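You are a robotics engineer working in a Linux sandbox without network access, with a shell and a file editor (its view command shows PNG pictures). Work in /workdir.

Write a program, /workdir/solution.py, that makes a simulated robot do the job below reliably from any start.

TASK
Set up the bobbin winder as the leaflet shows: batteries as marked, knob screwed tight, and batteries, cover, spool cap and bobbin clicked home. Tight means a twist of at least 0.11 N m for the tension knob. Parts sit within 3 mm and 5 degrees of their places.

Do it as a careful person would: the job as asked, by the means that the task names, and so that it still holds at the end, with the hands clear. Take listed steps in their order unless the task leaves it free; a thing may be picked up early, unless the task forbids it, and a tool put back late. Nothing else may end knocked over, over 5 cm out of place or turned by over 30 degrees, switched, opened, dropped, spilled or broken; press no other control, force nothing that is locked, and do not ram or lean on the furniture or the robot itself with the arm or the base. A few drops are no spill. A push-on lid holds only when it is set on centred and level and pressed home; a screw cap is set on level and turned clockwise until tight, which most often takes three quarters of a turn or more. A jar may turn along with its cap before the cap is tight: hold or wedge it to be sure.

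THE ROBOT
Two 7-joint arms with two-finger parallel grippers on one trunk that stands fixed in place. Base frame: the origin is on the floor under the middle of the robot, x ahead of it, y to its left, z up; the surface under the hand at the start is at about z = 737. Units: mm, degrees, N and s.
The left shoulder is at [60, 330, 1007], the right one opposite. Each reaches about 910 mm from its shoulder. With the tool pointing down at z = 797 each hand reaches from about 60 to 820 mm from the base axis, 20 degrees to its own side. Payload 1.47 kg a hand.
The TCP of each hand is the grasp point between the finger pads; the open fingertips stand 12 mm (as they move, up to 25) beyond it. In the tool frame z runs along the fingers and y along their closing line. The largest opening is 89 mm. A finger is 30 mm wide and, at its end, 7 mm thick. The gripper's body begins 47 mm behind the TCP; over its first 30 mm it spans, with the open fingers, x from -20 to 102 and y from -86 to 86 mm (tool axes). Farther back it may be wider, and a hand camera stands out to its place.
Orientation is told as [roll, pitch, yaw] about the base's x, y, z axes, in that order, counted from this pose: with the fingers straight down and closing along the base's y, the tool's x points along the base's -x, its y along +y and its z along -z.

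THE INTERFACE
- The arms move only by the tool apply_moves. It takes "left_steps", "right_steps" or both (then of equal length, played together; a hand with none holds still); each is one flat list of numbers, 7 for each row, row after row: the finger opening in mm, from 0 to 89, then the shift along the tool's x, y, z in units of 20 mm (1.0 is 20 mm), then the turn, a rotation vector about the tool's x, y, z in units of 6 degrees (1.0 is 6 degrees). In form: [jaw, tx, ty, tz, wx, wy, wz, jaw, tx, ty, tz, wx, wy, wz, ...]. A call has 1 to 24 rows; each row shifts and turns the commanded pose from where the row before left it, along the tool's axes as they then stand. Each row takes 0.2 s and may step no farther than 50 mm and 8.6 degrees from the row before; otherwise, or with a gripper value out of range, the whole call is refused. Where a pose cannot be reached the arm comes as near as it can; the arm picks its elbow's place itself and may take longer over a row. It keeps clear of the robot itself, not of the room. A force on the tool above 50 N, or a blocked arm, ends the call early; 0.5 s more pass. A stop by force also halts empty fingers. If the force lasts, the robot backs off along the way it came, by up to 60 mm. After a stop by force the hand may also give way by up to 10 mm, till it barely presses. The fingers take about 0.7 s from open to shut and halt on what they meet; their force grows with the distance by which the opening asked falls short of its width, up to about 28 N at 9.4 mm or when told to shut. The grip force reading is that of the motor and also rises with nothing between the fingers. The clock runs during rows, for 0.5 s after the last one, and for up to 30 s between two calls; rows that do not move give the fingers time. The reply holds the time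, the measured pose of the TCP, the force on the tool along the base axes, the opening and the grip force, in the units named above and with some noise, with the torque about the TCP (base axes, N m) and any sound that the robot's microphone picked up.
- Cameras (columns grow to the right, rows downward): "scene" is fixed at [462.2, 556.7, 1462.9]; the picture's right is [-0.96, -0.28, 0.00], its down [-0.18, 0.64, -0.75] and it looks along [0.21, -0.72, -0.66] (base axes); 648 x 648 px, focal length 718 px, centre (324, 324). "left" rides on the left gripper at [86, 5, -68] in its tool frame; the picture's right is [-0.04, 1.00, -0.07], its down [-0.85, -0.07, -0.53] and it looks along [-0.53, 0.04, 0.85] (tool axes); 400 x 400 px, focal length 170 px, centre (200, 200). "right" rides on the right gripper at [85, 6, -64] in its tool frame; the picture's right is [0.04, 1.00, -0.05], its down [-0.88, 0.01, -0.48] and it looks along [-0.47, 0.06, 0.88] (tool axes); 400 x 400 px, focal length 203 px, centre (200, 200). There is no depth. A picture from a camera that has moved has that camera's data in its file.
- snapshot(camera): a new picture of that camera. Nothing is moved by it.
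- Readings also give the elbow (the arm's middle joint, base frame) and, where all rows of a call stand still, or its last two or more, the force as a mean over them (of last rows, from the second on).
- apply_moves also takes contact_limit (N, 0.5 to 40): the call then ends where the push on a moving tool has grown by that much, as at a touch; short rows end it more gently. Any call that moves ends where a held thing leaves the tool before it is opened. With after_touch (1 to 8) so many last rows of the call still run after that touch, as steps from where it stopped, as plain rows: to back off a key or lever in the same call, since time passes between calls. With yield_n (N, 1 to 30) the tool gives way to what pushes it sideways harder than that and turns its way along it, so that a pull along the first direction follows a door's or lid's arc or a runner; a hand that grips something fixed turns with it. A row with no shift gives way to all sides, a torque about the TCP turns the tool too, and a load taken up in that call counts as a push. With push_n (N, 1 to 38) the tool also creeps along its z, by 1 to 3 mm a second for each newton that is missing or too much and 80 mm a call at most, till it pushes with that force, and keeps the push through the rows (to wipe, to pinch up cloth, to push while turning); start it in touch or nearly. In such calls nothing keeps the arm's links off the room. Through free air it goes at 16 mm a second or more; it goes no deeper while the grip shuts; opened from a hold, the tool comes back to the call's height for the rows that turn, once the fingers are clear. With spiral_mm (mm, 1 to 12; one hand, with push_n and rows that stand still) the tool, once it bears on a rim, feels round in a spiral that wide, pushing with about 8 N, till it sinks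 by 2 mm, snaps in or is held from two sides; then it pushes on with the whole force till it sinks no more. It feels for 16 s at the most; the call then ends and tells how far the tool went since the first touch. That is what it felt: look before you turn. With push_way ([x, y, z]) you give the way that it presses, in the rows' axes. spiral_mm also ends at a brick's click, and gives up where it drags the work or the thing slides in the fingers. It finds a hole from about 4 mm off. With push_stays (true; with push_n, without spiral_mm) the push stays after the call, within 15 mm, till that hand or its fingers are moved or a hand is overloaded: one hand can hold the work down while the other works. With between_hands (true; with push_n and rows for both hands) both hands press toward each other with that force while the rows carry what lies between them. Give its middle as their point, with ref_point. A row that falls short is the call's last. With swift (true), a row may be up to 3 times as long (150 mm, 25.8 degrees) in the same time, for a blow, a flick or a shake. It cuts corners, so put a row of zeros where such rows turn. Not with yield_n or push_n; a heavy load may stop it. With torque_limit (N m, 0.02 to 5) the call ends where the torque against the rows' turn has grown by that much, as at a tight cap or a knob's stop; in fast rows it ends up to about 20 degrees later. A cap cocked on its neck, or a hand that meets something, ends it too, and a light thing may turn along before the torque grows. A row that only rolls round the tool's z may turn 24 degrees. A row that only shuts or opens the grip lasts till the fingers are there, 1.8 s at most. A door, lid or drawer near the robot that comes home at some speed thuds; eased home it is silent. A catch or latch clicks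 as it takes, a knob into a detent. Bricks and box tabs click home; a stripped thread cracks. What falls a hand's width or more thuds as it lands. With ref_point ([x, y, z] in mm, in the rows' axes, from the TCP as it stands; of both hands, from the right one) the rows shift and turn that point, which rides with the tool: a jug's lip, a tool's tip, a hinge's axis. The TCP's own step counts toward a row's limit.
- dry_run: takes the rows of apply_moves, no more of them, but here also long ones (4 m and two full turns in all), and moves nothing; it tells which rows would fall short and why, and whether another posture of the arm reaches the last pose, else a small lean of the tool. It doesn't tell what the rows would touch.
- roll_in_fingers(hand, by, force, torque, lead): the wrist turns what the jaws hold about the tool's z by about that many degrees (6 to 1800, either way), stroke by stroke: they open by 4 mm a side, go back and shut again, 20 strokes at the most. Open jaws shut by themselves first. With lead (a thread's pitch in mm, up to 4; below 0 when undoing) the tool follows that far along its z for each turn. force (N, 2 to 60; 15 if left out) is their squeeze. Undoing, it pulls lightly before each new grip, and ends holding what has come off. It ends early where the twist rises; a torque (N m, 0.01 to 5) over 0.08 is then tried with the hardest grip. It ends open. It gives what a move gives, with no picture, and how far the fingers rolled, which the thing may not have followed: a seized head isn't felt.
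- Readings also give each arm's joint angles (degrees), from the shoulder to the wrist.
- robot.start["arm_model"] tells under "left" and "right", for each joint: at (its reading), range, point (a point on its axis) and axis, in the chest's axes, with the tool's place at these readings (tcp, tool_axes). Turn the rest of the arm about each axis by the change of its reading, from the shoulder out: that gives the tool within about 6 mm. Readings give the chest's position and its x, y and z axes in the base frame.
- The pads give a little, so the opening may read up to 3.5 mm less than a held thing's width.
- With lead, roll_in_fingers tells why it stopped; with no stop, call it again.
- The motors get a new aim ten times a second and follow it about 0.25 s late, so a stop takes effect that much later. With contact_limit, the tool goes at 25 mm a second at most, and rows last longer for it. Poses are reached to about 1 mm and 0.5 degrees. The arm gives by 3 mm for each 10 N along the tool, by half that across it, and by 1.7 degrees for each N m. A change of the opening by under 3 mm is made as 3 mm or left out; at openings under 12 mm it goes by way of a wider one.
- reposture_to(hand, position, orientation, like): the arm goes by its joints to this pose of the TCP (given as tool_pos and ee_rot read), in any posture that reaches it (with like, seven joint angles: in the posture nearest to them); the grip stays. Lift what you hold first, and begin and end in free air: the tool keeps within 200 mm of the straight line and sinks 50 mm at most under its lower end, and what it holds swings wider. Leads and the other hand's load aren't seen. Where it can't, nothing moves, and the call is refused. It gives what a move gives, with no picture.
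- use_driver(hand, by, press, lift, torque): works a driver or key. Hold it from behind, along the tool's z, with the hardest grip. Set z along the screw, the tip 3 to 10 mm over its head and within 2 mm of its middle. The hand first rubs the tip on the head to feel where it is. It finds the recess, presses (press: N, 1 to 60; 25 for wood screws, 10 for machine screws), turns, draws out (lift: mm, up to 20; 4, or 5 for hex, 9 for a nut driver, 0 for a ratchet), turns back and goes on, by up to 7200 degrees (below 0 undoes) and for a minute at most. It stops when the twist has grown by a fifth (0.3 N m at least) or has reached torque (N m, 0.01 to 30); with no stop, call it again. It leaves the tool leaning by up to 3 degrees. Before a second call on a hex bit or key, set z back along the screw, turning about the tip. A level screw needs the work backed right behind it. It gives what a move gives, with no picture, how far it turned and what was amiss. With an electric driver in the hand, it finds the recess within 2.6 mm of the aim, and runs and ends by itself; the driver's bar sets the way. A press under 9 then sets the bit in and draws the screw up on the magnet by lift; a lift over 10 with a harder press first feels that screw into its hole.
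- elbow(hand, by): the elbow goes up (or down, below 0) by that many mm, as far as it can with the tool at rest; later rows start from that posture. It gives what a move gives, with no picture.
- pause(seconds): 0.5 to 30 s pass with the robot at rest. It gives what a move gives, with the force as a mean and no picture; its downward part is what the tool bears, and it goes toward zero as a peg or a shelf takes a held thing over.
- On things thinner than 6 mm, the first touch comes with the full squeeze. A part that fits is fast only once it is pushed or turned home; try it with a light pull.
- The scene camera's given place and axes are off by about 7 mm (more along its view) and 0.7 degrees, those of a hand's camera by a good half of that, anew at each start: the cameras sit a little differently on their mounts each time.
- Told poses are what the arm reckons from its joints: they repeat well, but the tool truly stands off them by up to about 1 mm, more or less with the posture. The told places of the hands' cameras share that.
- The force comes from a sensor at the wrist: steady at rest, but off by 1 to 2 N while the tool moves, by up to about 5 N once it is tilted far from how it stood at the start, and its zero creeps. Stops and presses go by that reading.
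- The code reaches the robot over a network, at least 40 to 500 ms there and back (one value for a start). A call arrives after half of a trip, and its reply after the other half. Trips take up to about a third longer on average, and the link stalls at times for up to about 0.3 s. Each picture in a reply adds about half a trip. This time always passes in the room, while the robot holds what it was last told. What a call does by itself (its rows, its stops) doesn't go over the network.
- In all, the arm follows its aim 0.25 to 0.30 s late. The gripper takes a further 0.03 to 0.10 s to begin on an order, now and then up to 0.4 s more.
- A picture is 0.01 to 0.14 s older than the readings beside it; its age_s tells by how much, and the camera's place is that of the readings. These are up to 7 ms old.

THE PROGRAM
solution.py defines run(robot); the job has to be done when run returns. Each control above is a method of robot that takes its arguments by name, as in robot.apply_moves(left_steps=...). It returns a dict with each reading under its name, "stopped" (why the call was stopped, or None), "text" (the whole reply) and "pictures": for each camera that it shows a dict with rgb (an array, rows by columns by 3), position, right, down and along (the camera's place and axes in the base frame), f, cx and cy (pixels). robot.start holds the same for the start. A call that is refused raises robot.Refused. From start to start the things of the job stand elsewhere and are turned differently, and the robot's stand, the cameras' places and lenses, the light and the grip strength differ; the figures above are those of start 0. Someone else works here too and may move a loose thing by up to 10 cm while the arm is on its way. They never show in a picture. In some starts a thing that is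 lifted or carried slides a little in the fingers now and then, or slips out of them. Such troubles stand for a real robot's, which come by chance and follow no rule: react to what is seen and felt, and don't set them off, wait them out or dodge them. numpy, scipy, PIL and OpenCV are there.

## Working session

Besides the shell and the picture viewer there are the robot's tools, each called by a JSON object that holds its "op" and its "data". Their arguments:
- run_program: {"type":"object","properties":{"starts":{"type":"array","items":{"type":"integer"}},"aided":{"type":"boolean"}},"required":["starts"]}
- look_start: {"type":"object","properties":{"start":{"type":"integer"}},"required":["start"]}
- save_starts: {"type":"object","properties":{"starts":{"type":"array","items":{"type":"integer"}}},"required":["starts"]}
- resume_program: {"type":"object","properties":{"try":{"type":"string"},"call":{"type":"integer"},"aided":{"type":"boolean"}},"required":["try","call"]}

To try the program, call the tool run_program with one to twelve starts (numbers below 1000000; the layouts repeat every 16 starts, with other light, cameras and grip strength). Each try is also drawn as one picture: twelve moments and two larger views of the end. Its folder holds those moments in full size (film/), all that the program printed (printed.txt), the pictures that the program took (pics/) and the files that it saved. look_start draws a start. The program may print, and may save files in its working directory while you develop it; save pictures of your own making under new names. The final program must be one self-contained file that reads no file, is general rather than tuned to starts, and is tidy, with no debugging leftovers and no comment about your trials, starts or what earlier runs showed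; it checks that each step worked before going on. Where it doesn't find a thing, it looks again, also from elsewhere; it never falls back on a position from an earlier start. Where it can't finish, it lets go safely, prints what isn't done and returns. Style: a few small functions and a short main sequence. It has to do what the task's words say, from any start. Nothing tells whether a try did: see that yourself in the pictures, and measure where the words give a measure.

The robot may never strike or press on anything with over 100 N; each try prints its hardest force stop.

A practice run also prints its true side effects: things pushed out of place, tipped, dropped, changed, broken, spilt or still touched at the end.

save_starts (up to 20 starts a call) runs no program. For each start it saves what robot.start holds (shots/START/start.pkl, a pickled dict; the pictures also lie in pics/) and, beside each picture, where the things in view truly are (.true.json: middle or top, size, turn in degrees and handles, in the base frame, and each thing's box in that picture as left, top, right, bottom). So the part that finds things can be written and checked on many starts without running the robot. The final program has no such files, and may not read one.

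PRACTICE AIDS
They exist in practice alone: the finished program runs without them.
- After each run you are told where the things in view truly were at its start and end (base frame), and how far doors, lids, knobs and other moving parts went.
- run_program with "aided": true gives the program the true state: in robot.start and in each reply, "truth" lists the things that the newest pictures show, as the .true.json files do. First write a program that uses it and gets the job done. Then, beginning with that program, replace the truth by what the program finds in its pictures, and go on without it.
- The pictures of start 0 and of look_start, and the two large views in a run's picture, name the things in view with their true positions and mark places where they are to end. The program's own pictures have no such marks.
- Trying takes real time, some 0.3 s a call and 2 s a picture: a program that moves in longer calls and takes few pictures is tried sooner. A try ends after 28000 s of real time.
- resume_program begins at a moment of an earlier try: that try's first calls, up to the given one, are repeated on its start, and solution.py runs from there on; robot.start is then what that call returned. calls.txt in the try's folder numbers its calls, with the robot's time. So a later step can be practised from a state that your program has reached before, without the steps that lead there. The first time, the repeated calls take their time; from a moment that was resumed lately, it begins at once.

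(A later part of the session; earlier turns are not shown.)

```bash
cd /workdir && cat dev/src/a_head.py dev/src/b_model.py dev/src/c_hand.py
```

```text
"""Sets up the bobbin winder: batteries, cover, tension knob, spool, spool cap and bobbin.

Poses are 4 x 4 matrices in the base frame; lengths are in mm and angles in degrees.
"""
from copy import copy
from dataclasses import dataclass
from functools import lru_cache
from itertools import islice, product

import cv2
import numpy as np
from numpy.linalg import inv, norm
from scipy import ndimage
from scipy.spatial.transform import Rotation


class Failed(Exception):
    """A step did not work."""


# ---------------------------------------------------------------- poses

def shift(x=0.0, y=0.0, z=0.0):
    pose = np.eye(4)
    pose[:3, 3] = x, y, z
    return pose


def turn(x=0.0, y=0.0, z=0.0):
    pose = np.eye(4)
    pose[:3, :3] = cv2.Rodrigues(np.radians([x, y, z]))[0]
    return pose


def sized(scale):
    return np.diag([scale, scale, scale, 1])


def scale_of(pose):
    return norm(pose[:, 0])


def turn_of(pose):
    return Rotation.from_matrix(pose[:3, :3]).as_rotvec(degrees=True)


def place_of(pose):
    return pose[:3, 3]


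def heading(vector):
    return np.degrees(np.arctan2(vector[1], vector[0]))


def wrapped(angle):
    return (angle + 180) % 360 - 180


def moved(pose, points):
    return np.asarray(points) @ pose[:3, :3].T + pose[:3, 3]


DOWN = turn(x=180)        # fingers down, camera on the far side
TOLD_ZERO = turn(y=180)   # the pose that the robot counts its angles from


# ---------------------------------------------------------------- the kit's shapes, at scale 1

def cylinder(radius, low, high, x=0.0, y=0.0):
    a = np.linspace(0, 2 * np.pi, 32, endpoint=False)
    return np.vstack([np.c_[x + radius * np.cos(a), y + radius * np.sin(a), np.full(32, z)] for z in (low, high)])


def block(depth, width, low, high, x=0.0, y=0.0):
    us, vs = (np.linspace(-side / 2, side / 2, int(side / 10) + 2) for side in (depth, width))
    rim = list(product(us, vs[[0, -1]])) + list(product(us[[0, -1]], vs[1:-1]))
    return np.array([(x + u, y + v, z) for u, v in rim for z in (low, high)])


def lying(points):
    return moved(turn(y=90), points)


# The winder's frame: origin under its middle, x toward the battery bays, y toward the spool pin.
PIN, POST, SPINDLE = (-31.25, 68.75), (-33.2, 2.9), (-29.3, -62.85)
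HOLDER, BAYS = (31.6, 0.0), ((31.6, -27.0), (31.6, 27.0))
PLATE_TOP, LABEL_TOP = 23.6, 27.7
WINDER = [(np.vstack([block(120.7, 195.2, 12.3, 22.1), block(117.5, 192.6, 12.3, PLATE_TOP)]), "white"),
          (cylinder(17.7, PLATE_TOP, 25.4, *PIN), "red"),
          (cylinder(19.85, PLATE_TOP, 34.4, *SPINDLE), "teal")]
BODY = block(125, 200, 0, PLATE_TOP)
FITTINGS = [block(6, 6, PLATE_TOP, 90.7, *PIN), block(6, 6, PLATE_TOP, 51.5, *SPINDLE),
            block(6, 6, PLATE_TOP, 45.5, *POST), cylinder(10.6, PLATE_TOP, 34.0, *POST),
            *[block(32, 3, PLATE_TOP, 46.0, HOLDER[0], y) for y in (-53, 0, 53)],
            *[block(30, 5, PLATE_TOP, 46.0, x, y + end) for (x, y), end in product(BAYS, (-20, 20))]]


@dataclass(eq=False)
class Part:
    """A kind of loose part. Its frame has z up as it is fitted."""
    name: str
    shape: list      # convex pieces with their colours; a piece with none has no clear outline
    width: float     # between the fingers
    hold: float      # how far down the fingertips reach
    top: float
    seat: float      # the height of its origin on the winder
    entry: float     # this far above its seat it is clear of what takes it
    caught: float    # and from this far down it is guided by it
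    tilts: tuple     # the angles about its y at which it can lie
    clicks: bool = True

    @property
    def points(self):
        return np.vstack([points for points, _ in self.shape])

    @property
    def middle(self):
        return (self.points.min(0) + self.points.max(0)) / 2

    def resting(self, tilt=0):
        """Its pose when it lies at this tilt on the level, with its middle over the origin."""
        pose = turn(y=tilt) @ shift(*-self.middle)
        return shift(z=-moved(pose, self.points)[:, 2].min()) @ pose

    def seen_at(self, tilt):
        """Its shape as it is made out at this tilt; of the cover, only the upper face has a clear outline."""
        heights = moved(self.resting(tilt), self.points)[:, 2]
        return [(self.points[heights > heights.max() - 1], "mint"), *self.shape] if self is COVER else self.shape


@dataclass(eq=False)
class Piece:
    """A part as it was seen."""
    part: Part
    pose: np.ndarray
    tilt: float = 0
    score: float = 0

    @property
    def points(self):
        return moved(self.pose, self.part.points)

    @property
    def middle(self):
        return moved(self.pose, self.part.middle)

    @property
    def shape(self):
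        return self.part.seen_at(self.tilt)


BATTERY = Part("battery", [(lying(cylinder(12.4, -24.2, 8.5)), "blue"), (lying(cylinder(12.4, 8.5, 22.9)), "white")],
               width=25.2, hold=-5.0, top=12.3, seat=40.2, entry=19.0, caught=13.5, tilts=(0, 90, -90))
COVER = Part("cover", [(block(39.5, 118.4, 0, 33.0), None)],
             width=40.0, hold=14.0, top=34.3, seat=23.6, entry=30.0, caught=12.0, tilts=(0, 90))
KNOB = Part("tension knob", [(np.vstack([cylinder(12.75, 0, 15.5), cylinder(11.5, 0, 17.0)]), "black")],
            width=25.4, hold=3.0, top=17.7, seat=35.0, entry=12.0, caught=8.0, tilts=(0, 90), clicks=False)
SPOOL = Part("spool", [(cylinder(16.5, 4.5, 51.5), "purple"), (cylinder(17.6, 52.0, 53.8), "white"),
                       (cylinder(17.6, 0, 1.8), None)],
             width=34.5, hold=28.0, top=54.0, seat=25.4, entry=66.0, caught=40.0, tilts=(0, 90), clicks=False)
CAP = Part("spool cap", [(cylinder(18.1, 0, 2.5), "red"), (cylinder(7.45, 0, 16.8), "red")],
           width=15.0, hold=6.0, top=16.8, seat=80.2, entry=12.0, caught=6.0, tilts=(0, 127, 180))
BOBBIN = Part("bobbin", [(cylinder(12.4, 0, 10.4), "gold")],
              width=24.6, hold=2.0, top=11.1, seat=39.4, entry=14.0, caught=9.0, tilts=(0, 90))

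STEPS = [(BATTERY, BAYS[0]), (BATTERY, BAYS[1]), (COVER, HOLDER), (KNOB, POST), (SPOOL, PIN), (CAP, PIN),
         (BOBBIN, SPINDLE)]   # in the leaflet's order

# ---------------------------------------------------------------- hands

TABLE_LEVEL = 745.0    # a first guess only; it is measured before anything is touched
CLEAR_HEIGHT = 140.0   # above the board
WRIST = (0, 0, -247)   # in the tool's frame


def tip_length(jaw):
    """How far the fingertips stand beyond the TCP at this opening."""
    return np.sqrt(55 ** 2 - ((jaw - 19) / 2) ** 2) - 30


@lru_cache(maxsize=None)
def gripper_boxes(jaw):
    """Boxes in the tool's frame that enclose the hand, each as its lowest and its highest corner."""
    pad, tip = jaw / 2, tip_length(jaw)
    finger = [((-15, pad, tip - 12), (15, pad + 7, tip)), ((-15, pad, -50), (15, pad + 14, tip - 12))]
    finger += [((-8, pad, -75), (8, min(pad + out, 86), tip - back)) for out, back in ((26, 43), (39, 52), (52, 61))]
    other = [((low[0], -high[1], low[2]), (high[0], -low[1], high[2])) for low, high in finger]
    palm = [((-22, -54, -80), (22, 54, -47))]
    wrist = [((-38, -54, -260), (38, 54, -80)), ((-58, -18, -125), (0, 18, -80))]
    camera = [((30, -10, -125), (80, 10, -80)), ((66, -25, -105), (112, 25, -52))]
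    return np.array(finger + other + palm + wrist + camera)


def bounds(points):
    return np.array([[points.min(0), points.max(0)]])


def corners(boxes):
    return np.array([list(product(*zip(low, high))) for low, high in boxes])


def lowest(pose, jaw):
    """The height of the hand's lowest point at this pose."""
    return pose[2, 3] + (gripper_boxes(jaw) * pose[2, :3]).min(1).sum(1).min()


def tool_pose(place, tilt, yaw):
    return shift(*place) @ turn(*tilt) @ turn(z=yaw) @ DOWN


class Hand:
    """One arm with its gripper and its camera."""

    def __init__(self, robot, name):
        self.robot, self.name = robot, name
        self.shoulder = np.add(robot.start["chest position"], robot.start["arm_model"][name]["point"][0])
        self.sense = robot.start["arm_model"][name]["axis"][0][2]
        self.mount = np.zeros(6)             # how far the camera sits off its told place
        self.winder = shift(z=TABLE_LEVEL)   # the winder's pose and size, as this arm reckons them
        self.held = None                     # the piece in the fingers, with its pose in the tool's frame
        self.heard = ""
        self.read(robot.start)
        self.jaw, self.idle_force = 89, self.force

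    @property
    def level(self):
        return self.winder[2, 3]

    def read(self, reply, aim=None):
        """Takes over a reply's readings; aim is the commanded pose, where it is known."""
        self.pose = shift(*reply[self.name + "_tool_pos"])
        self.pose[:3, :3] = Rotation.from_euler("xyz", reply[self.name + "_ee_rot"], degrees=True).as_matrix()
        self.aim = self.pose = self.pose @ TOLD_ZERO
        if aim is not None and self.is_at(aim):
            off = inv(self.pose) @ aim
            self.aim = self.pose @ shift(*0.6 * place_of(off)) @ turn(*0.6 * turn_of(off))
        self.opening = reply[self.name + "_opening"]
        self.force, self.moment = np.array(reply[self.name + "_wrist_force"]), np.array(reply[self.name + "_moment"])
        self.heard += str(reply.get("heard", ""))
        return reply

    def order(self, control, aim=None, **arguments):
        """Calls one of the robot's controls; tells why it stopped, if it did."""
        try:
            return self.read(control(**arguments), aim)["stopped"]
        except self.robot.Refused as refusal:
            raise Failed(str(refusal)) from refusal

    def is_at(self, pose):
        off = inv(self.pose) @ pose
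        return norm(place_of(off)) < 1.7 and norm(turn_of(off)) < 1.0

    def play(self, rows, aim=None, **options):
        steps = [float(value) for row in rows for value in (self.jaw, *row)]
        return self.order(self.robot.apply_moves, aim, **{self.name + "_steps": steps}, **options)

    def coordinates(self, pose):
        """Place, tilt and yaw of a pose; the yaw is counted so that the wrist never passes its end stop."""
        axis = np.array([pose[1, 2], -pose[0, 2]])
        tilt = axis * heading((-pose[2, 2], norm(axis))) / max(norm(axis), 1e-9)
        outward = heading(place_of(pose) - self.shoulder)
        return np.r_[place_of(pose), tilt, outward + wrapped(heading((turn(*-tilt) @ pose)[:, 0]) - outward)]

    def line(self, start, end, step=30.0):
        """The poses on the straight way from start to end, one for each row."""
        start, end = self.coordinates(start), self.coordinates(end)
        change = end - start
        count = int(max(norm(change[:3]) / step, (norm(change[3:5]) + abs(change[5])) / 8)) + 1
        return [tool_pose(c[:3], c[3:5], c[5]) for c in np.linspace(start, end, count + 1)[1:]]

    def move(self, stations, step=30.0, **options):
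        """Goes through the stations; tells why it stopped, if it did."""
        poses = [self.aim]
        for station in [*stations, stations[-1]]:
            poses += self.line(poses[-1], station, step)
        steps = [inv(a) @ b for a, b in zip(poses, poses[1:])]
        rows = [(*place_of(s) / 20, *turn_of(s) / 6) for s in steps]
        for i in range(0, len(rows), 24):
            stopped = self.play(rows[i:i + 24], poses[min(i + 24, len(rows))], **options)
            if stopped:
                return stopped
        return None

    def go(self, *stations, step=30.0, **options):
        """Goes through free air and makes sure that it arrives."""
        for _ in range(4):
            stopped = self.move(stations, step, **options)
            if stopped and (self.held or "left the tool" not in stopped):
                raise Failed(stopped)
            if self.is_at(stations[-1]):
                self.idle_force = self.force
                return
            if norm(self.force - self.idle_force) > 7:
                self.ease_off()
                break
            stations = stations[-1:]
        raise Failed(f"the {self.name} hand falls short of its pose")

    def touch(self, goal, force=3.0):
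        """Goes slowly toward the goal; tells whether it met something on the way."""
        return bool(self.move([goal], step=2.0, contact_limit=force))

    def bear_down(self, force, limit, click=False):
        """Presses straight down, giving way sideways, till the tool sinks no more.

        For a click, it keeps to the spot where it began and ends at the sound.
        """
        start = self.pose
        for _ in range(60):
            height, felt = self.pose[2, 3], self.force - self.idle_force
            aside = 0.12 * felt + 0.5 * click * place_of(start - self.pose)
            self.nudge([*np.clip(aside[:2], -1, 1), np.clip(0.3 * (felt[2] - force - 1.5), -2.5, 2.5)])
            borne = self.force[2] - self.idle_force[2] > force - 1 and height - self.pose[2, 3] < 0.3
            if borne or self.pose[2, 3] < limit or (click and "snap" in self.heard):
                return

    def ease_off(self):
        """Takes the load off the tool."""
        self.move([self.pose], step=4.0)

    def nudge(self, way):
        aim = shift(*way) @ self.aim
        if not self.play([(*np.dot(way, aim[:3, :3]) / 20, 0, 0, 0), np.zeros(6), np.zeros(6)]):
            self.aim = aim

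    def feel_round(self, width):
        """Feels for a hole in a spiral, from the rim on which the tool bears."""
        self.play([np.zeros(6)] * 4, push_n=8, spiral_mm=width, push_way=(-self.pose[2, :3]).tolist())

    def grip(self, jaw):
        self.jaw = jaw
        self.play([np.zeros(6)], self.aim)

    def stretch(self, pose):
        """How far the wrist is from the shoulder at this pose; the arm is straight at 649."""
        x, y, z = moved(inv(pose), self.shoulder) - WRIST
        return np.hypot(np.hypot(x, y) - 76, z)

    def bearing(self, pose):
        """The angle of the first joint at this pose."""
        return heading(moved(pose, WRIST) - self.shoulder)

    def wrist_turn(self, pose):
        """Roughly the angle of the last joint at this pose."""
        return self.bearing(pose) - self.coordinates(pose)[5]

    def within_reach(self, pose):
        """The pose, drawn toward the shoulder as far as needed."""
        while self.stretch(pose) > 640:
            back = (self.shoulder - place_of(pose))[:2]
            pose = shift(*2 * back / norm(back)) @ pose
        return pose

    def aloft(self, pose):
        """The pose, raised till the whole hand is above all that stands on the board."""
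        return self.within_reach(shift(z=max(0, self.level + CLEAR_HEIGHT - lowest(pose, 19))) @ pose)

    def swing(self, pose):
        """Goes to the pose by the joints, ending with the elbow up, clear of the wall."""
        angles = Rotation.from_matrix((pose @ TOLD_ZERO)[:3, :3]).as_euler("xyz", degrees=True)
        lean = np.degrees(np.arcsin((turn(z=-self.bearing(pose)) @ pose)[0, 2]))
        posture = np.array([self.sense * self.bearing(pose), 20, 0, 100, 0, 60 - lean, self.sense * self.wrist_turn(pose)])
        try:
            stopped = self.order(self.robot.reposture_to, pose, hand=self.name, position=place_of(pose).tolist(),
                                 orientation=angles.tolist(), like=posture.tolist())
        except Failed:
            stopped = self.move([pose])
        if stopped:
            raise Failed(stopped)

    def rise(self):
        if not self.is_at(self.aloft(self.pose)):
            self.go(self.aloft(self.pose))

    def travel(self, goal, jaw=89):
        """Goes up, across and down to the goal with empty fingers."""
        self.rise()
        if jaw != self.jaw:
            self.grip(jaw)
        self.swing(self.aloft(goal))
        self.go(goal)

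    def home(self):
        return shift(*self.shoulder + (400, 0, -40)) @ turn(y=-10) @ DOWN

    def look(self):
        view = View(self.robot.snapshot(camera=self.name)["pictures"][self.name], self)
        return view.without([moved(self.pose, self.held.points)]) if self.held else view

    def look_at(self, target, distance, lean=25, spin=0):
        """Takes a picture of the target from above, with the target clear of the fingers."""
        turned = turn(z=heading(target - self.shoulder)) @ turn(y=-lean) @ turn(z=spin) @ DOWN
        self.travel(self.aloft(shift(*target) @ turned @ shift(0.35 * distance - 86, 0, 68 - 0.94 * distance)))
        return self.look()

    def look_twice(self, target, distance=230):
        return [self.look_at(target, distance, spin=spin) for spin in (-55, 55)]
```

```bash
cd /workdir && cat dev/src/d_view.py
```

```text
# ---------------------------------------------------------------- pictures

# For each colour: the mix of channels in which it stands out, its range of hue and its least saturation.
TONES = {"white": ((0.33, 0.34, 0.33), None, None), "black": ((-0.33, -0.34, -0.33), None, None),
         "red": ((1, -1, 0), (-28, 24), 0.38), "gold": ((0.7, 0.3, -1), (27, 65), 0.3),
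         "teal": ((-1, 0.6, 0.3), (135, 205), 0.12), "mint": ((-1, 1, 0.3), (135, 205), 0.12),
         "blue": ((-0.6, -0.4, 1), (203, 247), 0.38), "purple": ((0.4, -1, 0.6), (250, 310), 0.17)}


class View:
    """A picture of a hand's camera, evened out to a neutral grey."""

    def __init__(self, picture, hand):
        self.hand, self.tool, self.masks = hand, hand.pose, {}
        self.told = shift(*picture["position"])
        self.told[:3, :3] = np.transpose([picture["right"], picture["down"], picture["along"]])
        self.focal, self.centre = picture["f"], np.array([picture["cx"], picture["cy"]]) - 0.5
        rgb = cv2.GaussianBlur(np.float32(picture["rgb"]), (0, 0), 0.7) + 1
        self.size = rgb.shape[:2]
        self.hidden = self.cover(moved(self.tool, corners(gripper_boxes(hand.opening)[:-4])), grow=4)
        seen = rgb[~self.hidden]
        self.rgb = rgb / np.median(seen / seen.mean(1, keepdims=True), 0) * np.float32(100 / np.median(seen))

    def camera(self, mount=None):
        mount = self.hand.mount if mount is None else mount
        return self.told @ shift(*mount[:3]) @ turn(*mount[3:])

    def project(self, points, mount=None):
        local = moved(inv(self.camera(mount)), points)
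        return local[..., :2] / np.maximum(local[..., 2:], 10) * self.focal + self.centre

    def on_level(self, pixels, height):
        """The points at this height that the pixels show."""
        camera = self.camera()
        rays = np.c_[(pixels - self.centre) / self.focal, np.ones(len(pixels))] @ camera[:3, :3].T
        return place_of(camera) + rays * (height - camera[2, 3]) / np.minimum(rays[:, 2:], -0.05)

    def cover(self, solids, grow=0):
        """The pixels that these convex solids cover."""
        mask = np.zeros(self.size, np.uint8)
        for points in solids:
            cv2.fillConvexPoly(mask, cv2.convexHull(np.int32(16 * self.project(points))), 1, shift=4)
        return cv2.dilate(mask, np.ones((2 * grow + 1,) * 2)) > 0

    def without(self, solids):
        """The same view, leaving aside what these solids cover."""
        view = copy(self)
        view.hidden = self.hidden | self.cover(solids, grow=3)
        return view

    def shows(self, pixels):
        return ndimage.map_coordinates(~self.hidden[4:-4, 4:-4], pixels.T[::-1] - 4, order=0)

    def tone(self, name, pixels):
        channel = self.rgb @ np.float32(TONES[name][0])
        return ndimage.map_coordinates(channel, [pixels[..., 1], pixels[..., 0]], order=1, mode="nearest")

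    def coloured(self, name):
        """The pixels of this colour."""
        if name not in self.masks:
            self.masks[name] = self.classify(name)
        return self.masks[name] & ~self.hidden

    def classify(self, name):
        hue, saturation, value = cv2.split(cv2.cvtColor(cv2.GaussianBlur(self.rgb, (0, 0), 0.8), cv2.COLOR_RGB2HSV))
        _, hues, least = TONES[name]
        if hues:
            return ((hue - hues[0]) % 360 < hues[1] - hues[0]) & (saturation > least) & (value > 18)
        if name == "white":
            bright = value > 1.22 * cv2.medianBlur(np.uint8(np.minimum(value, 255)), 121)
            return (saturation < 0.25) & bright & ~self.coloured("teal")
        ring = [np.roll(value, step, (0, 1)) for step in np.int32(cylinder(27, 0, 0)[:32:2, :2])]
        dark = (saturation < 0.35) & (value < 0.8 * np.sort(ring, axis=0)[4]) & ~self.coloured("purple")
        return ndimage.binary_opening(dark, cv2.getStructuringElement(cv2.MORPH_ELLIPSE, (11, 11)))

    def patches(self, name, height):
        """Middle, heading, length and width of each patch of this colour, taken to lie at this height."""
        mask = cv2.morphologyEx(np.uint8(self.coloured(name)), cv2.MORPH_OPEN, np.ones((3, 3)))
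        for contour in cv2.findContours(mask, cv2.RETR_LIST, cv2.CHAIN_APPROX_SIMPLE)[0]:
            if cv2.contourArea(contour, oriented=True) < -25:
                middle, (a, b), angle = cv2.minAreaRect(np.float32(self.on_level(contour[:, 0], height)[:, :2]))
                yield np.array(middle), angle + 90 * (b > a), max(a, b), min(a, b)

    def edges(self, points, tone, reach, mount=None, behind=()):
        """Seeks the true edge across the outline of a convex solid, up to reach pixels away.

        Gives the outline's samples as blends of the solid's points, their normals, the edge
        found for each, and how many samples were in sight.
        """
        pixels = self.project(points, mount)
        blend, normals = outline(pixels)
        at = blend @ pixels
        in_sight = self.shows(at)
        if len(behind):
            in_sight &= ndimage.map_coordinates(~self.cover(behind, grow=1), at.T[::-1], order=0)
        blend, normals, at = blend[in_sight], normals[in_sight], at[in_sight]
        if not len(at):
            return blend, normals, at, 0
        offsets = np.arange(-reach, reach + 0.01, 0.1)
        across = at[:, None] + normals[:, None] * offsets[:, None]
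        drop = self.tone(tone, across - 0.7 * normals[:, None]) - self.tone(tone, across + 0.7 * normals[:, None])
        drop = ndimage.gaussian_filter1d(drop, 5, mode="nearest")
        peaks = (drop >= ndimage.maximum_filter1d(drop, 5, mode="constant", cval=np.inf)) * drop
        best = np.argmax(peaks * np.exp(-0.4 * (offsets / reach) ** 2), axis=1)
        edge = at + normals * offsets[best, None]
        strength = peaks[np.arange(len(best)), best] * self.shows(edge)
        found = strength > max(2.0, 0.35 * np.percentile(strength, 75))
        return blend[found], normals[found], edge[found], len(at)


def outline(pixels, gap=2.5):
    """Samples round the convex hull of the pixels, as blends of them, and their outward normals."""
    hull = cv2.convexHull(np.float32(pixels), returnPoints=False)[:, 0]
    sides = pixels[np.roll(hull, -1)] - pixels[hull]
    ends = np.r_[0, np.cumsum(norm(sides, axis=1))]
    along = np.arange(gap / 2, ends[-1], max(gap, ends[-1] / 300))
    side = np.searchsorted(ends, along) - 1
    share = (along - ends[side]) / np.diff(ends)[side]
    blend = np.zeros((len(along), len(pixels)))
    blend[np.arange(len(along)), hull[side]] = 1 - share
    blend[np.arange(len(along)), np.roll(hull, -1)[side]] = share
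    return blend, sides[side, ::-1] * (1, -1) / np.diff(ends)[side, None]


def fit(views, shape, place, spread, reaches=(12, 8, 4, 2, 2)):
    """Lays a shape's outlines on the edges in the views.

    place(x) gives the shape's pose and the camera's mount for the unknowns x, which are expected
    within spread of 0. Gives x and the share of the outlines that was matched.
    """
    x, spread = np.zeros(len(spread)), np.array(spread, float)
    for reach in reaches:
        pose, mount = place(x)
        matches = []
        for view, (points, tone) in product(views, [piece for piece in shape if piece[1]]):
            hiding = [moved(pose, other) for other, its_tone in shape if its_tone and other is not points
                      and (its_tone == tone or other[:, 2].min() >= points[:, 2].max())]
            matches.append((view, points, *view.edges(moved(pose, points), tone, reach, mount, hiding)))

        def misses(x):
            pose, mount = place(x)
            return np.concatenate([((blend @ view.project(moved(pose, points), mount) - found) * normals).sum(1)
                                   for view, points, blend, normals, found, _ in matches])

        miss = misses(x)
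        slopes = np.transpose([(misses(x + d) - miss) / 1e-4 for d in 1e-4 * np.eye(len(x))])
        for _ in range(6):
            weighted = slopes.T * 0.5 / (1 + (miss / (reach / 4)) ** 2)
            change = -np.linalg.solve(weighted @ slopes + np.diag(spread ** -2), weighted @ miss + x / spread ** 2)
            x, miss = x + change, miss + slopes @ change
    return x, np.sum(np.abs(miss) < 1.2) / max(sum(match[-1] for match in matches), 15)


def slid(pose, x):
    """The pose, shifted by x[:3] and turned about the upright by x[3]."""
    return shift(*place_of(pose) + x[:3]) @ turn(z=x[3]) @ shift(*-place_of(pose)) @ pose


def settle(views, shape, guess, spread, tipping=0, reaches=(8, 6, 4, 2)):
    """The pose near the guess at which the shape fits the views, and how well it does."""
    def place(x):
        return slid(guess, x) @ turn(*x[4:]), None

    x, share = fit(views, shape, place, np.maximum([*spread, tipping, tipping], 0.01), reaches)
    return place(x)[0], share


def likeness(view, shape, pose):
    """How well the colours in the view bear out the shape at this pose, up to 1."""
    solids = [moved(pose, points) for points, _ in shape]
    inside = view.cover(solids) & ~view.hidden
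    around = view.cover(solids, grow=6) & ~view.cover(solids, grow=3) & ~view.hidden
    right = np.any([view.cover([solid]) & view.coloured(tone or shape[0][1])
                    for solid, (_, tone) in zip(solids, shape)], axis=0)
    return right.sum() / max(inside.sum(), 60) - (around & view.coloured(shape[0][1])).sum() / max(around.sum(), 1)


def spot_winder(views, within=np.inf):
    """The winder's rough pose and size, from its teal hub or its red felt, and how well they fit."""
    hand = views[0].hand
    best = hand.winder, 0
    for view, (tone, spot) in product(views, (("teal", SPINDLE), ("red", PIN))):
        for (middle, _, length, width), yaw in product(view.patches(tone, hand.level + 28), range(-60, 61, 10)):
            if width > 18 and length < 62 and norm(middle - moved(hand.winder, (*spot, 0))[:2]) < within:
                guess = shift(*middle, hand.level) @ turn(z=yaw) @ sized(scale_of(hand.winder)) @ inv(shift(*spot))
                x, share = fit(views, WINDER, lambda x: (slid(guess, x) @ sized(1 + x[4]), None), (9, 9, 0.01, 9, 0.1))
                if share > best[1] and abs(x[4]) < 0.2:
                    best = slid(guess, x) @ sized(1 + x[4]), share
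    log('spot', best[1])
    return best


def measure_winder(views, rough, height_spread):
    """The winder's pose and size and the camera's mount, from views from several sides."""
    def place(x):
        return slid(rough, x) @ sized(1 + x[4]), x[5:]

    x, share = fit(views, WINDER, place, (20, 20, height_spread, 9, 0.1, 3, 3, 6, 0.4, 0.4, 0.4))
    log('measure', place_of(place(x)[0]), heading(place(x)[0][:, 0]), norm(place(x)[0][:, 0]) * 200, x[5:], share)
    if share < 0.75:
        raise Failed("the views of the winder do not agree")
    return place(x)


def match(views, part, guess, spread, tilt=0, tipping=0):
    """The piece near the guess, with a score of up to 1 for how well the views bear it out."""
    shape = part.seen_at(tilt)
    pose, share = settle(views, shape, guess, spread, tipping)
    score = (share + np.mean([likeness(view, shape, pose) for view in views])) / 2
    if part is CAP:   # its outline is the same either way up, but only its underside has a dark bore
        foot, head = sum(view.tone("white", view.project(moved(pose, [(0, 0, 1), (0, 0, CAP.top)]))) for view in views)
        score -= 0.15 * ((foot < 0.75 * head) != bool(tilt))
    return Piece(part, pose, tilt, score - 0.05 * bool(tilt))


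def is_upside_down(views, piece):
    """Whether the knob or the cover shows its dark hollow in place of its plain top."""
    if piece.part not in (KNOB, COVER) or piece.tilt:
        return False
    top = [(*share * point[:2], piece.part.top - 1) for point in piece.part.points for share in (0.1, 0.35, 0.55, 0.75)]
    shades = [np.percentile(view.tone("white", view.project(moved(piece.pose, top))), (8, 65)) for view in views]
    log('NOTE hollow', *[round(dark / light, 2) for dark, light in shades])
    return max(dark / light for dark, light in shades) < 0.86


def spot_parts(views, part, floor=0.0):
    """All that may be a part of this kind, lying on the board or on something about this high."""
    hand = views[0].hand
    for view, tilt, index in product(views, part.tilts, range(2 if part is SPOOL else 1)):
        points, tone = part.seen_at(tilt)[index]
        rest = sized(scale_of(hand.winder)) @ shift(z=floor) @ part.resting(tilt)
        middle, (wide, long) = moved(rest, points).mean(0), sorted(np.ptp(moved(rest, points)[:, :2], axis=0))
        high = np.ptp(moved(rest, part.points)[:, 2])
        for at, yaw, length, width in view.patches(tone, hand.level + middle[2]):
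            if 0.6 * long < length < 1.3 * long + 1.5 * high and 0.5 * wide < width < 1.3 * wide + high:
                for flip in (90,) if part is COVER else range(0, 360, 90 if tilt else 180 if part is BATTERY else 360):
                    guess = shift(*at, hand.level) @ turn(z=yaw + flip) @ shift(-middle[0]) @ rest
                    yield match(views, part, guess, (6, 6, 6 if floor else 0, 20), tilt, 10 if floor else 0)


def spot_strays(views, part, support):
    """All that may be a part of this kind that has fallen onto these points of support or leans on them."""
    for piece in (piece for floor in (PLATE_TOP / 2, 30, 52) for piece in spot_parts(views, part, floor)):
        if (is_raised(views[0].hand, piece) and gap(piece.pose, bounds(part.points), support) < 5
                and all(likeness(view, piece.shape, piece.pose) > 0.25 for view in views)):
            yield piece


def is_raised(hand, piece):
    return moved(inv(hand.winder), piece.middle)[2] > moved(piece.part.resting(piece.tilt), piece.part.middle)[2] + 4


def plus_heading(views, bay):
    """Which way the mark in a bay wants the plus end: away from the mark's blue part."""
    def blue(view, side):
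        points = [(bay[0] + x, bay[1] + side * y, LABEL_TOP) for x, y in product((-4, 4), (8, 11, 14, 17))]
        return view.tone("blue", view.project(moved(view.hand.winder, points))).mean()

    contrast = np.mean([blue(view, -1) - blue(view, 1) for view in views])
    log('mark', contrast)
    if abs(contrast) < 8:
        raise Failed("the marks in the battery bays cannot be read")
    return 90 * np.sign(contrast)
```

```bash
cd /workdir && cat dev/src/e_bench.py
```

```text
# ---------------------------------------------------------------- the bench

class Bench:
    """Keeps track of the winder and of the parts round it."""

    def __init__(self, robot):
        self.hands = self.right, self.left = Hand(robot, "right"), Hand(robot, "left")
        self.loose = []    # the pieces that lie about, in the base frame
        self.fitted = []   # the pieces on their seats, in the winder's frame

    @property
    def scale(self):
        return scale_of(self.right.winder)

    def use(self, hand):
        """Sends the other hand home, out of this one's way."""
        for other in self.hands:
            if other is not hand and norm(place_of(other.pose - other.home())) > 10:
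                other.travel(other.home())
        return hand

    def look_twice(self, target, distance=230):
        """Two views of the target, taken by the hand on its side of the winder."""
        hand = self.use(self.left if moved(inv(self.right.winder), target)[1] > 30 else self.right)
        return hand.look_twice(target, distance)

    def fitted_solids(self, hand, only=None):
        return [moved(hand.winder, piece.points) for piece in self.fitted if only in (None, piece.part)]

    def notice(self, views, fallen=None):
        """Brings the list of loose pieces up to date; gives those that the views show.

        A part that may have fallen is sought on the winder as well as on the board.
        """
        hand, seen = views[0].hand, []
        views = [view.without(self.fitted_solids(hand, fallen)) for view in views]
        beside = [view.without([moved(hand.winder, BODY), *self.fitted_solids(hand)]) for view in views]
        due = {part for part, _ in STEPS[len(self.fitted):]}
        pieces = [piece for part in due for piece in spot_parts(beside, part) if piece.score > 0.55]
        if fallen:
            pieces += [piece for piece in spot_strays(views, fallen, self.obstacles(hand, self.loose)) if piece.score > 0.48]
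        for piece in sorted(pieces, key=lambda piece: 0.08 * is_raised(hand, piece) - piece.score):
            if on_board(hand, piece) and all(apart(piece, other) for other in seen):
                seen.append(piece)
                if piece.part is fallen and is_upside_down(views, piece):
                    piece.pose, piece.tilt = piece.pose @ fallen.resting(180), 180
        self.loose = seen + [piece for piece in self.loose if all(apart(piece, other) for other in seen) and not all(
            view.shows(view.project(piece.points)).mean() > 0.6 for view in views)]
        log('loose', *[(p.part.name[-6:], *np.round(place_of(p.pose)[:2]).astype(int).tolist(), p.tilt, round(float(p.score), 2)) for p in self.loose], len(seen))
        return seen

    def follow_winder(self, views):
        """Measures anew where the winder stands, as it is not fixed."""
        def near(guess):
            fitted = [moved(guess, piece.points) for piece in self.fitted]
            return settle([view.without(fitted) for view in views], WINDER, guess, (4, 4, 0, 3))

        hand = views[0].hand
        pose, share = near(hand.winder)
        if share < 0.6:
            rough, _ = spot_winder(views, within=130)
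            pose, share = max((pose, share), near(rough @ sized(self.scale / scale_of(rough))), key=lambda e: e[1])
        log('winder', place_of(pose), heading(pose[:, 0]), 'moved', place_of(pose - hand.winder), share)
        if share < 0.45:
            raise Failed("the winder is no longer to be seen")
        change = pose @ inv(hand.winder)
        self.right.winder, self.left.winder = change @ self.right.winder, change @ self.left.winder

    def obstacles(self, hand, but=()):
        """Points on all that the hand must keep clear of, but for some loose pieces."""
        solids = [BODY, WINDER[2][0], *FITTINGS, *(piece.points for piece in self.fitted)]
        solids += [moved(inv(hand.winder), piece.points) for piece in self.loose if piece not in but]
        sides = [points * (1, 1, share) for points in solids for share in (1, 0.85, 0.7, 0.55, 0.4)]
        tops = [points + share * (points.mean(0) - points) * (1, 1, 0) for points in solids for share in np.arange(0, 1, 0.05)]
        points = np.vstack(sides + tops)
        points = points[np.unique(points // 5, axis=0, return_index=True)[1]]
        leaflet = np.array([(200 + 0.2 * z, y, z) for y in range(-280, 281, 20) for z in range(0, 280, 20)])
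        return moved(hand.winder, np.vstack([points[points[:, 2] > 1], leaflet / scale_of(hand.winder)]))


def apart(piece, other):
    return norm((piece.middle - other.middle)[:2]) > 21


def on_board(hand, piece):
    """Whether the piece lies round the winder and short of the leaflet, which has pictures of the parts."""
    x, y, _ = place_of(inv(hand.winder) @ piece.pose)
    return -220 < x < 200 and abs(y) < 450


# ---------------------------------------------------------------- choosing poses

HOVER = 45.0        # the last look at a part is taken from this far behind the grasp
SPARE = 16.0        # the fingers open by this much more than a part's width
BOARD_EDGE = -124   # in the winder's frame


def gap(pose, boxes, obstacles):
    """The least distance from the boxes, at this pose, to the obstacles; 20 at the most."""
    points = moved(inv(pose), obstacles)
    points = points[np.all((points > boxes.min((0, 1)) - 20) & (points < boxes.max((0, 1)) + 20), axis=1), None]
    return norm(np.maximum(np.maximum(boxes[:, 0] - points, points - boxes[:, 1]), 0), axis=2).min(initial=20)


def strain(hand, pose, jaw, obstacles):
    """How awkward a pose of the tool is; infinite where it is out of reach or something is in the way."""
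    if pose[2, 2] > -0.3 or lowest(pose, jaw) < hand.level + 0.8:
        return np.inf
    if max(hand.stretch(shift(z=60) @ pose), hand.stretch(pose @ shift(z=-HOVER))) > 640:
        return np.inf
    tilt, twist = norm(hand.coordinates(pose)[3:5]), abs(hand.wrist_turn(pose))
    if twist + max(tilt, 30) > 180 or not arm_is_clear(hand, pose, obstacles):
        return np.inf
    room = gap(pose, gripper_boxes(jaw), obstacles)
    return tilt / 10 + twist / 100 + 15 / (room + 1) if room > 0.5 else np.inf


def arm_is_clear(hand, pose, obstacles):
    """Whether the arm stays clear of the desk, of the other hand at home and of the wall on the right."""
    wrist = moved(pose, WRIST) - (0, 0, 76 * norm(pose[:2, 2]))
    other = place_of(hand.home()) * (1, -1, 1)
    elbow_out = hand.name == "right" and (turn(z=-hand.bearing(pose)) @ pose)[1, 2] > 0.25
    return (not elbow_out and moved(inv(hand.winder), wrist)[1] > -400
            and min(norm((wrist - other)[:2]), norm((place_of(pose) - other)[:2])) > 240
            and min(wrist[2] - hand.level, norm(obstacles - wrist, axis=1).min()) > 85)


def easiest(hand, base, choices, jaw, obstacles):
    """The least strain among these poses of the tool, given in the frame base, and that choice."""
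    return min(((strain(hand, base @ choice, jaw, obstacles), choice) for choice in choices), key=lambda e: e[0])


def alike(part, grasp):
    """The grasps that cannot be told from this one, as the part looks the same when it is turned."""
    if part is BATTERY:
        return [turn(x=angle) @ grasp for angle in range(-35, 36, 5)]
    return [turn(z=angle) @ grasp for angle in range(0, 360, 180 if part is COVER else 15)]


@dataclass
class Grasp:
    """A way to hold a part."""
    drawback: float
    width: float   # of the part between the fingers
    jaw: float     # the opening on the way there
    poses: list    # of the tool in the part's frame; any one of them will do


def fitting_grasps(part, scale, spare):
    """The ways to hold an upright part for putting it on its seat."""
    def grasp(drawback, height, lean=0, ahead=0.0, deeper=0.0, yaw=90, roll=0):
        width = part.width * scale
        pose = sized(1 / scale) @ shift(z=height * scale + (15 - ahead) * abs(np.sin(np.radians(lean)))) @ turn(z=yaw)
        pose = pose @ turn(x=roll) @ turn(y=-lean) @ DOWN @ shift(x=ahead, z=deeper - tip_length(width))
        return Grasp(drawback, width, width + (SPARE if roll else spare), alike(part, pose))

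    if part is BATTERY:
        return [grasp(abs(lean) / 5, 0, lean, 0, -part.hold, yaw) for lean in range(-20, 31, 10) for yaw in (0, 180)]
    if part is COVER:
        rolled = [grasp(6 + lean / 10, 31.5 - 20 * np.tan(np.radians(abs(roll))), lean, 0.44 * lean, 2.5, roll=roll)
                  for lean, roll in product((0, 10, 20), (-26, -20, 20, 26))]
        return [grasp(0, part.hold, lean) for lean in range(-20, 41, 10)] + rolled + [grasp(8, 25.5)]
    return [grasp(0, part.hold, lean, min(0.44 * lean, 11)) for lean in range(0, 41, 10)]


def rough_grasps(part, scale, tilt):
    """Ways to hold a part that lies at this tilt, good enough for setting it down elsewhere.

    A cap that lies aslant is pinched by its raised rim.
    """
    points = part.points[part.points[:, 0] < -8] if part is CAP and tilt % 180 else part.points
    level = shift(*(points.min(0) + points.max(0)) / 2) @ sized(1 / scale) @ turn(y=-tilt)
    narrow, wide = sorted(np.ptp(moved(inv(level), points)[:, :2], axis=0))
    offsets = ((0,), (0, 35, -35, 52, -52), (4, -2)) if part is COVER else ((0, 7, -7), (0,), (5, 3))
    for yaw, roll, lean in product(range(0, 360, 15), (0, 13, -13, 25, -25), (0, 20, -20, 38, -38, 60, -60)):
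        pose = level @ turn(z=yaw) @ turn(x=roll) @ turn(y=lean) @ DOWN
        width, askew = np.ptp(moved(inv(pose), points)[:, 1]), yaw % 90 > 0 and wide > narrow + 1
        if width < 2.6 * narrow and not (askew if part is COVER else lean and (askew or roll)):
            tip = tip_length(width) + 12 * abs(np.tan(np.radians(lean))) * (part is COVER)
            yield Grasp(4 + abs(roll) / 4 + 40 * askew, width, width + SPARE / 2,
                        [shift(y=y) @ pose @ shift(x, 0, z - tip) for x, y, z in product(*offsets)])


@dataclass
class Plan:
    """How a part is taken up and put on, with the tool's poses in the part's frame at both ends."""
    strain: float
    hand: Hand
    grasp: Grasp
    take: np.ndarray
    put: np.ndarray


def plan_grasp(bench, piece, seat=None):
    """The easiest way to bring a piece to its seat or, if none is given, to a free place; None if there is no way."""
    part, best, least = piece.part, None, np.inf
    grasps = [] if piece.tilt else fitting_grasps(part, bench.scale, SPARE / 2 if seat is None else SPARE)
    grasps += rough_grasps(part, bench.scale, piece.tilt) if seat is None else []
    obstacles = {hand: bench.obstacles(hand, but=[piece]) for hand in bench.hands}
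    for grasp, hand in product(sorted(grasps, key=lambda grasp: grasp.drawback), bench.hands):
        taking, take = easiest(hand, piece.pose, grasp.poses, grasp.jaw, obstacles[hand])
        held = Piece(part, inv(take), piece.tilt)
        if grasp.drawback + taking >= least or gap(np.eye(4), gripper_boxes(grasp.width)[-5:], held.points) < 2:
            continue
        if seat is None:
            putting, put = next(free_places(hand, held, grasp.width, obstacles[hand]), [np.inf])[0], take
        else:
            goal = hand.winder @ seat @ shift(z=part.caught / 2)
            putting, put = easiest(hand, goal, grasp.poses, grasp.width + SPARE / 2, obstacles[hand])
        if grasp.drawback + taking + putting < least:
            least = grasp.drawback + taking + putting
            best = Plan(least, hand, grasp, take, put)
    return best


def plan_touch(bench, hands, point, jaw, leans=(0, 10, 20, 30, 40)):
    """The hand that best brings its fingertips to a point of the winder, and its pose there."""
    plans = []
    for hand in hands:
        choices = [shift(*point) @ sized(1 / scale_of(hand.winder)) @ turn(z=yaw) @ turn(y=-lean) @ DOWN
                   @ shift(x=15 if lean else 0, z=-tip_length(jaw)) for yaw, lean in product(range(0, 360, 15), leans)]
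        plans.append((*easiest(hand, shift(z=8) @ hand.winder, choices, jaw, bench.obstacles(hand)), hand))
    least, pose, hand = min(plans, key=lambda plan: plan[0])
    if least == np.inf:
        raise Failed("the winder is out of reach")
    return bench.use(hand), hand.winder @ pose


def free_places(hand, held, width, obstacles):
    """Where the hand can leave a held piece: the strain, the piece as it will lie and the tool's pose.

    A piece that has fallen over is turned to its next face, or so near to it that it rights itself.
    """
    part = held.part
    face = max([0] + [tilt for tilt in part.tilts if tilt < held.tilt])
    spots = [(x, side * y) for x, y, side in product((-50, 30), range(170, 301, 40), (-1, 1))] + [(-102, 0)]
    spots.sort(key=lambda spot: spot[1] * hand.shoulder[1] < 0)
    base, _, height = np.ptp(moved(part.resting(face), part.points), axis=0)
    ways = [(0, face, 0), (5, face, 15), (15, face, 0.7 * heading((height, base))), (45, held.tilt, 0)]
    for drawback, rest, short in ways if held.tilt else ways[:1]:
        lying = shift(z=6 * bool(short)) @ part.resting(rest + short * np.sign(held.tilt))
        tool = max((lying @ grasp for grasp in alike(part, inv(held.pose))), key=lambda pose: lowest(pose, width))
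        for spot, yaw in product(spots, range(0, 360, 30)) if lowest(tool, width) > 0 else ():
            ground = shift(*spot) @ turn(z=yaw)
            effort = strain(hand, hand.winder @ ground @ tool, width + SPARE, obstacles)
            if (effort < 11 and moved(ground @ lying, part.points)[:, 0].min() > BOARD_EDGE
                    and gap(hand.winder @ ground @ lying, bounds(part.points), obstacles) > 17):
                yield (effort + drawback, Piece(part, hand.winder @ ground @ part.resting(rest), rest),
                       hand.winder @ ground @ tool)
```

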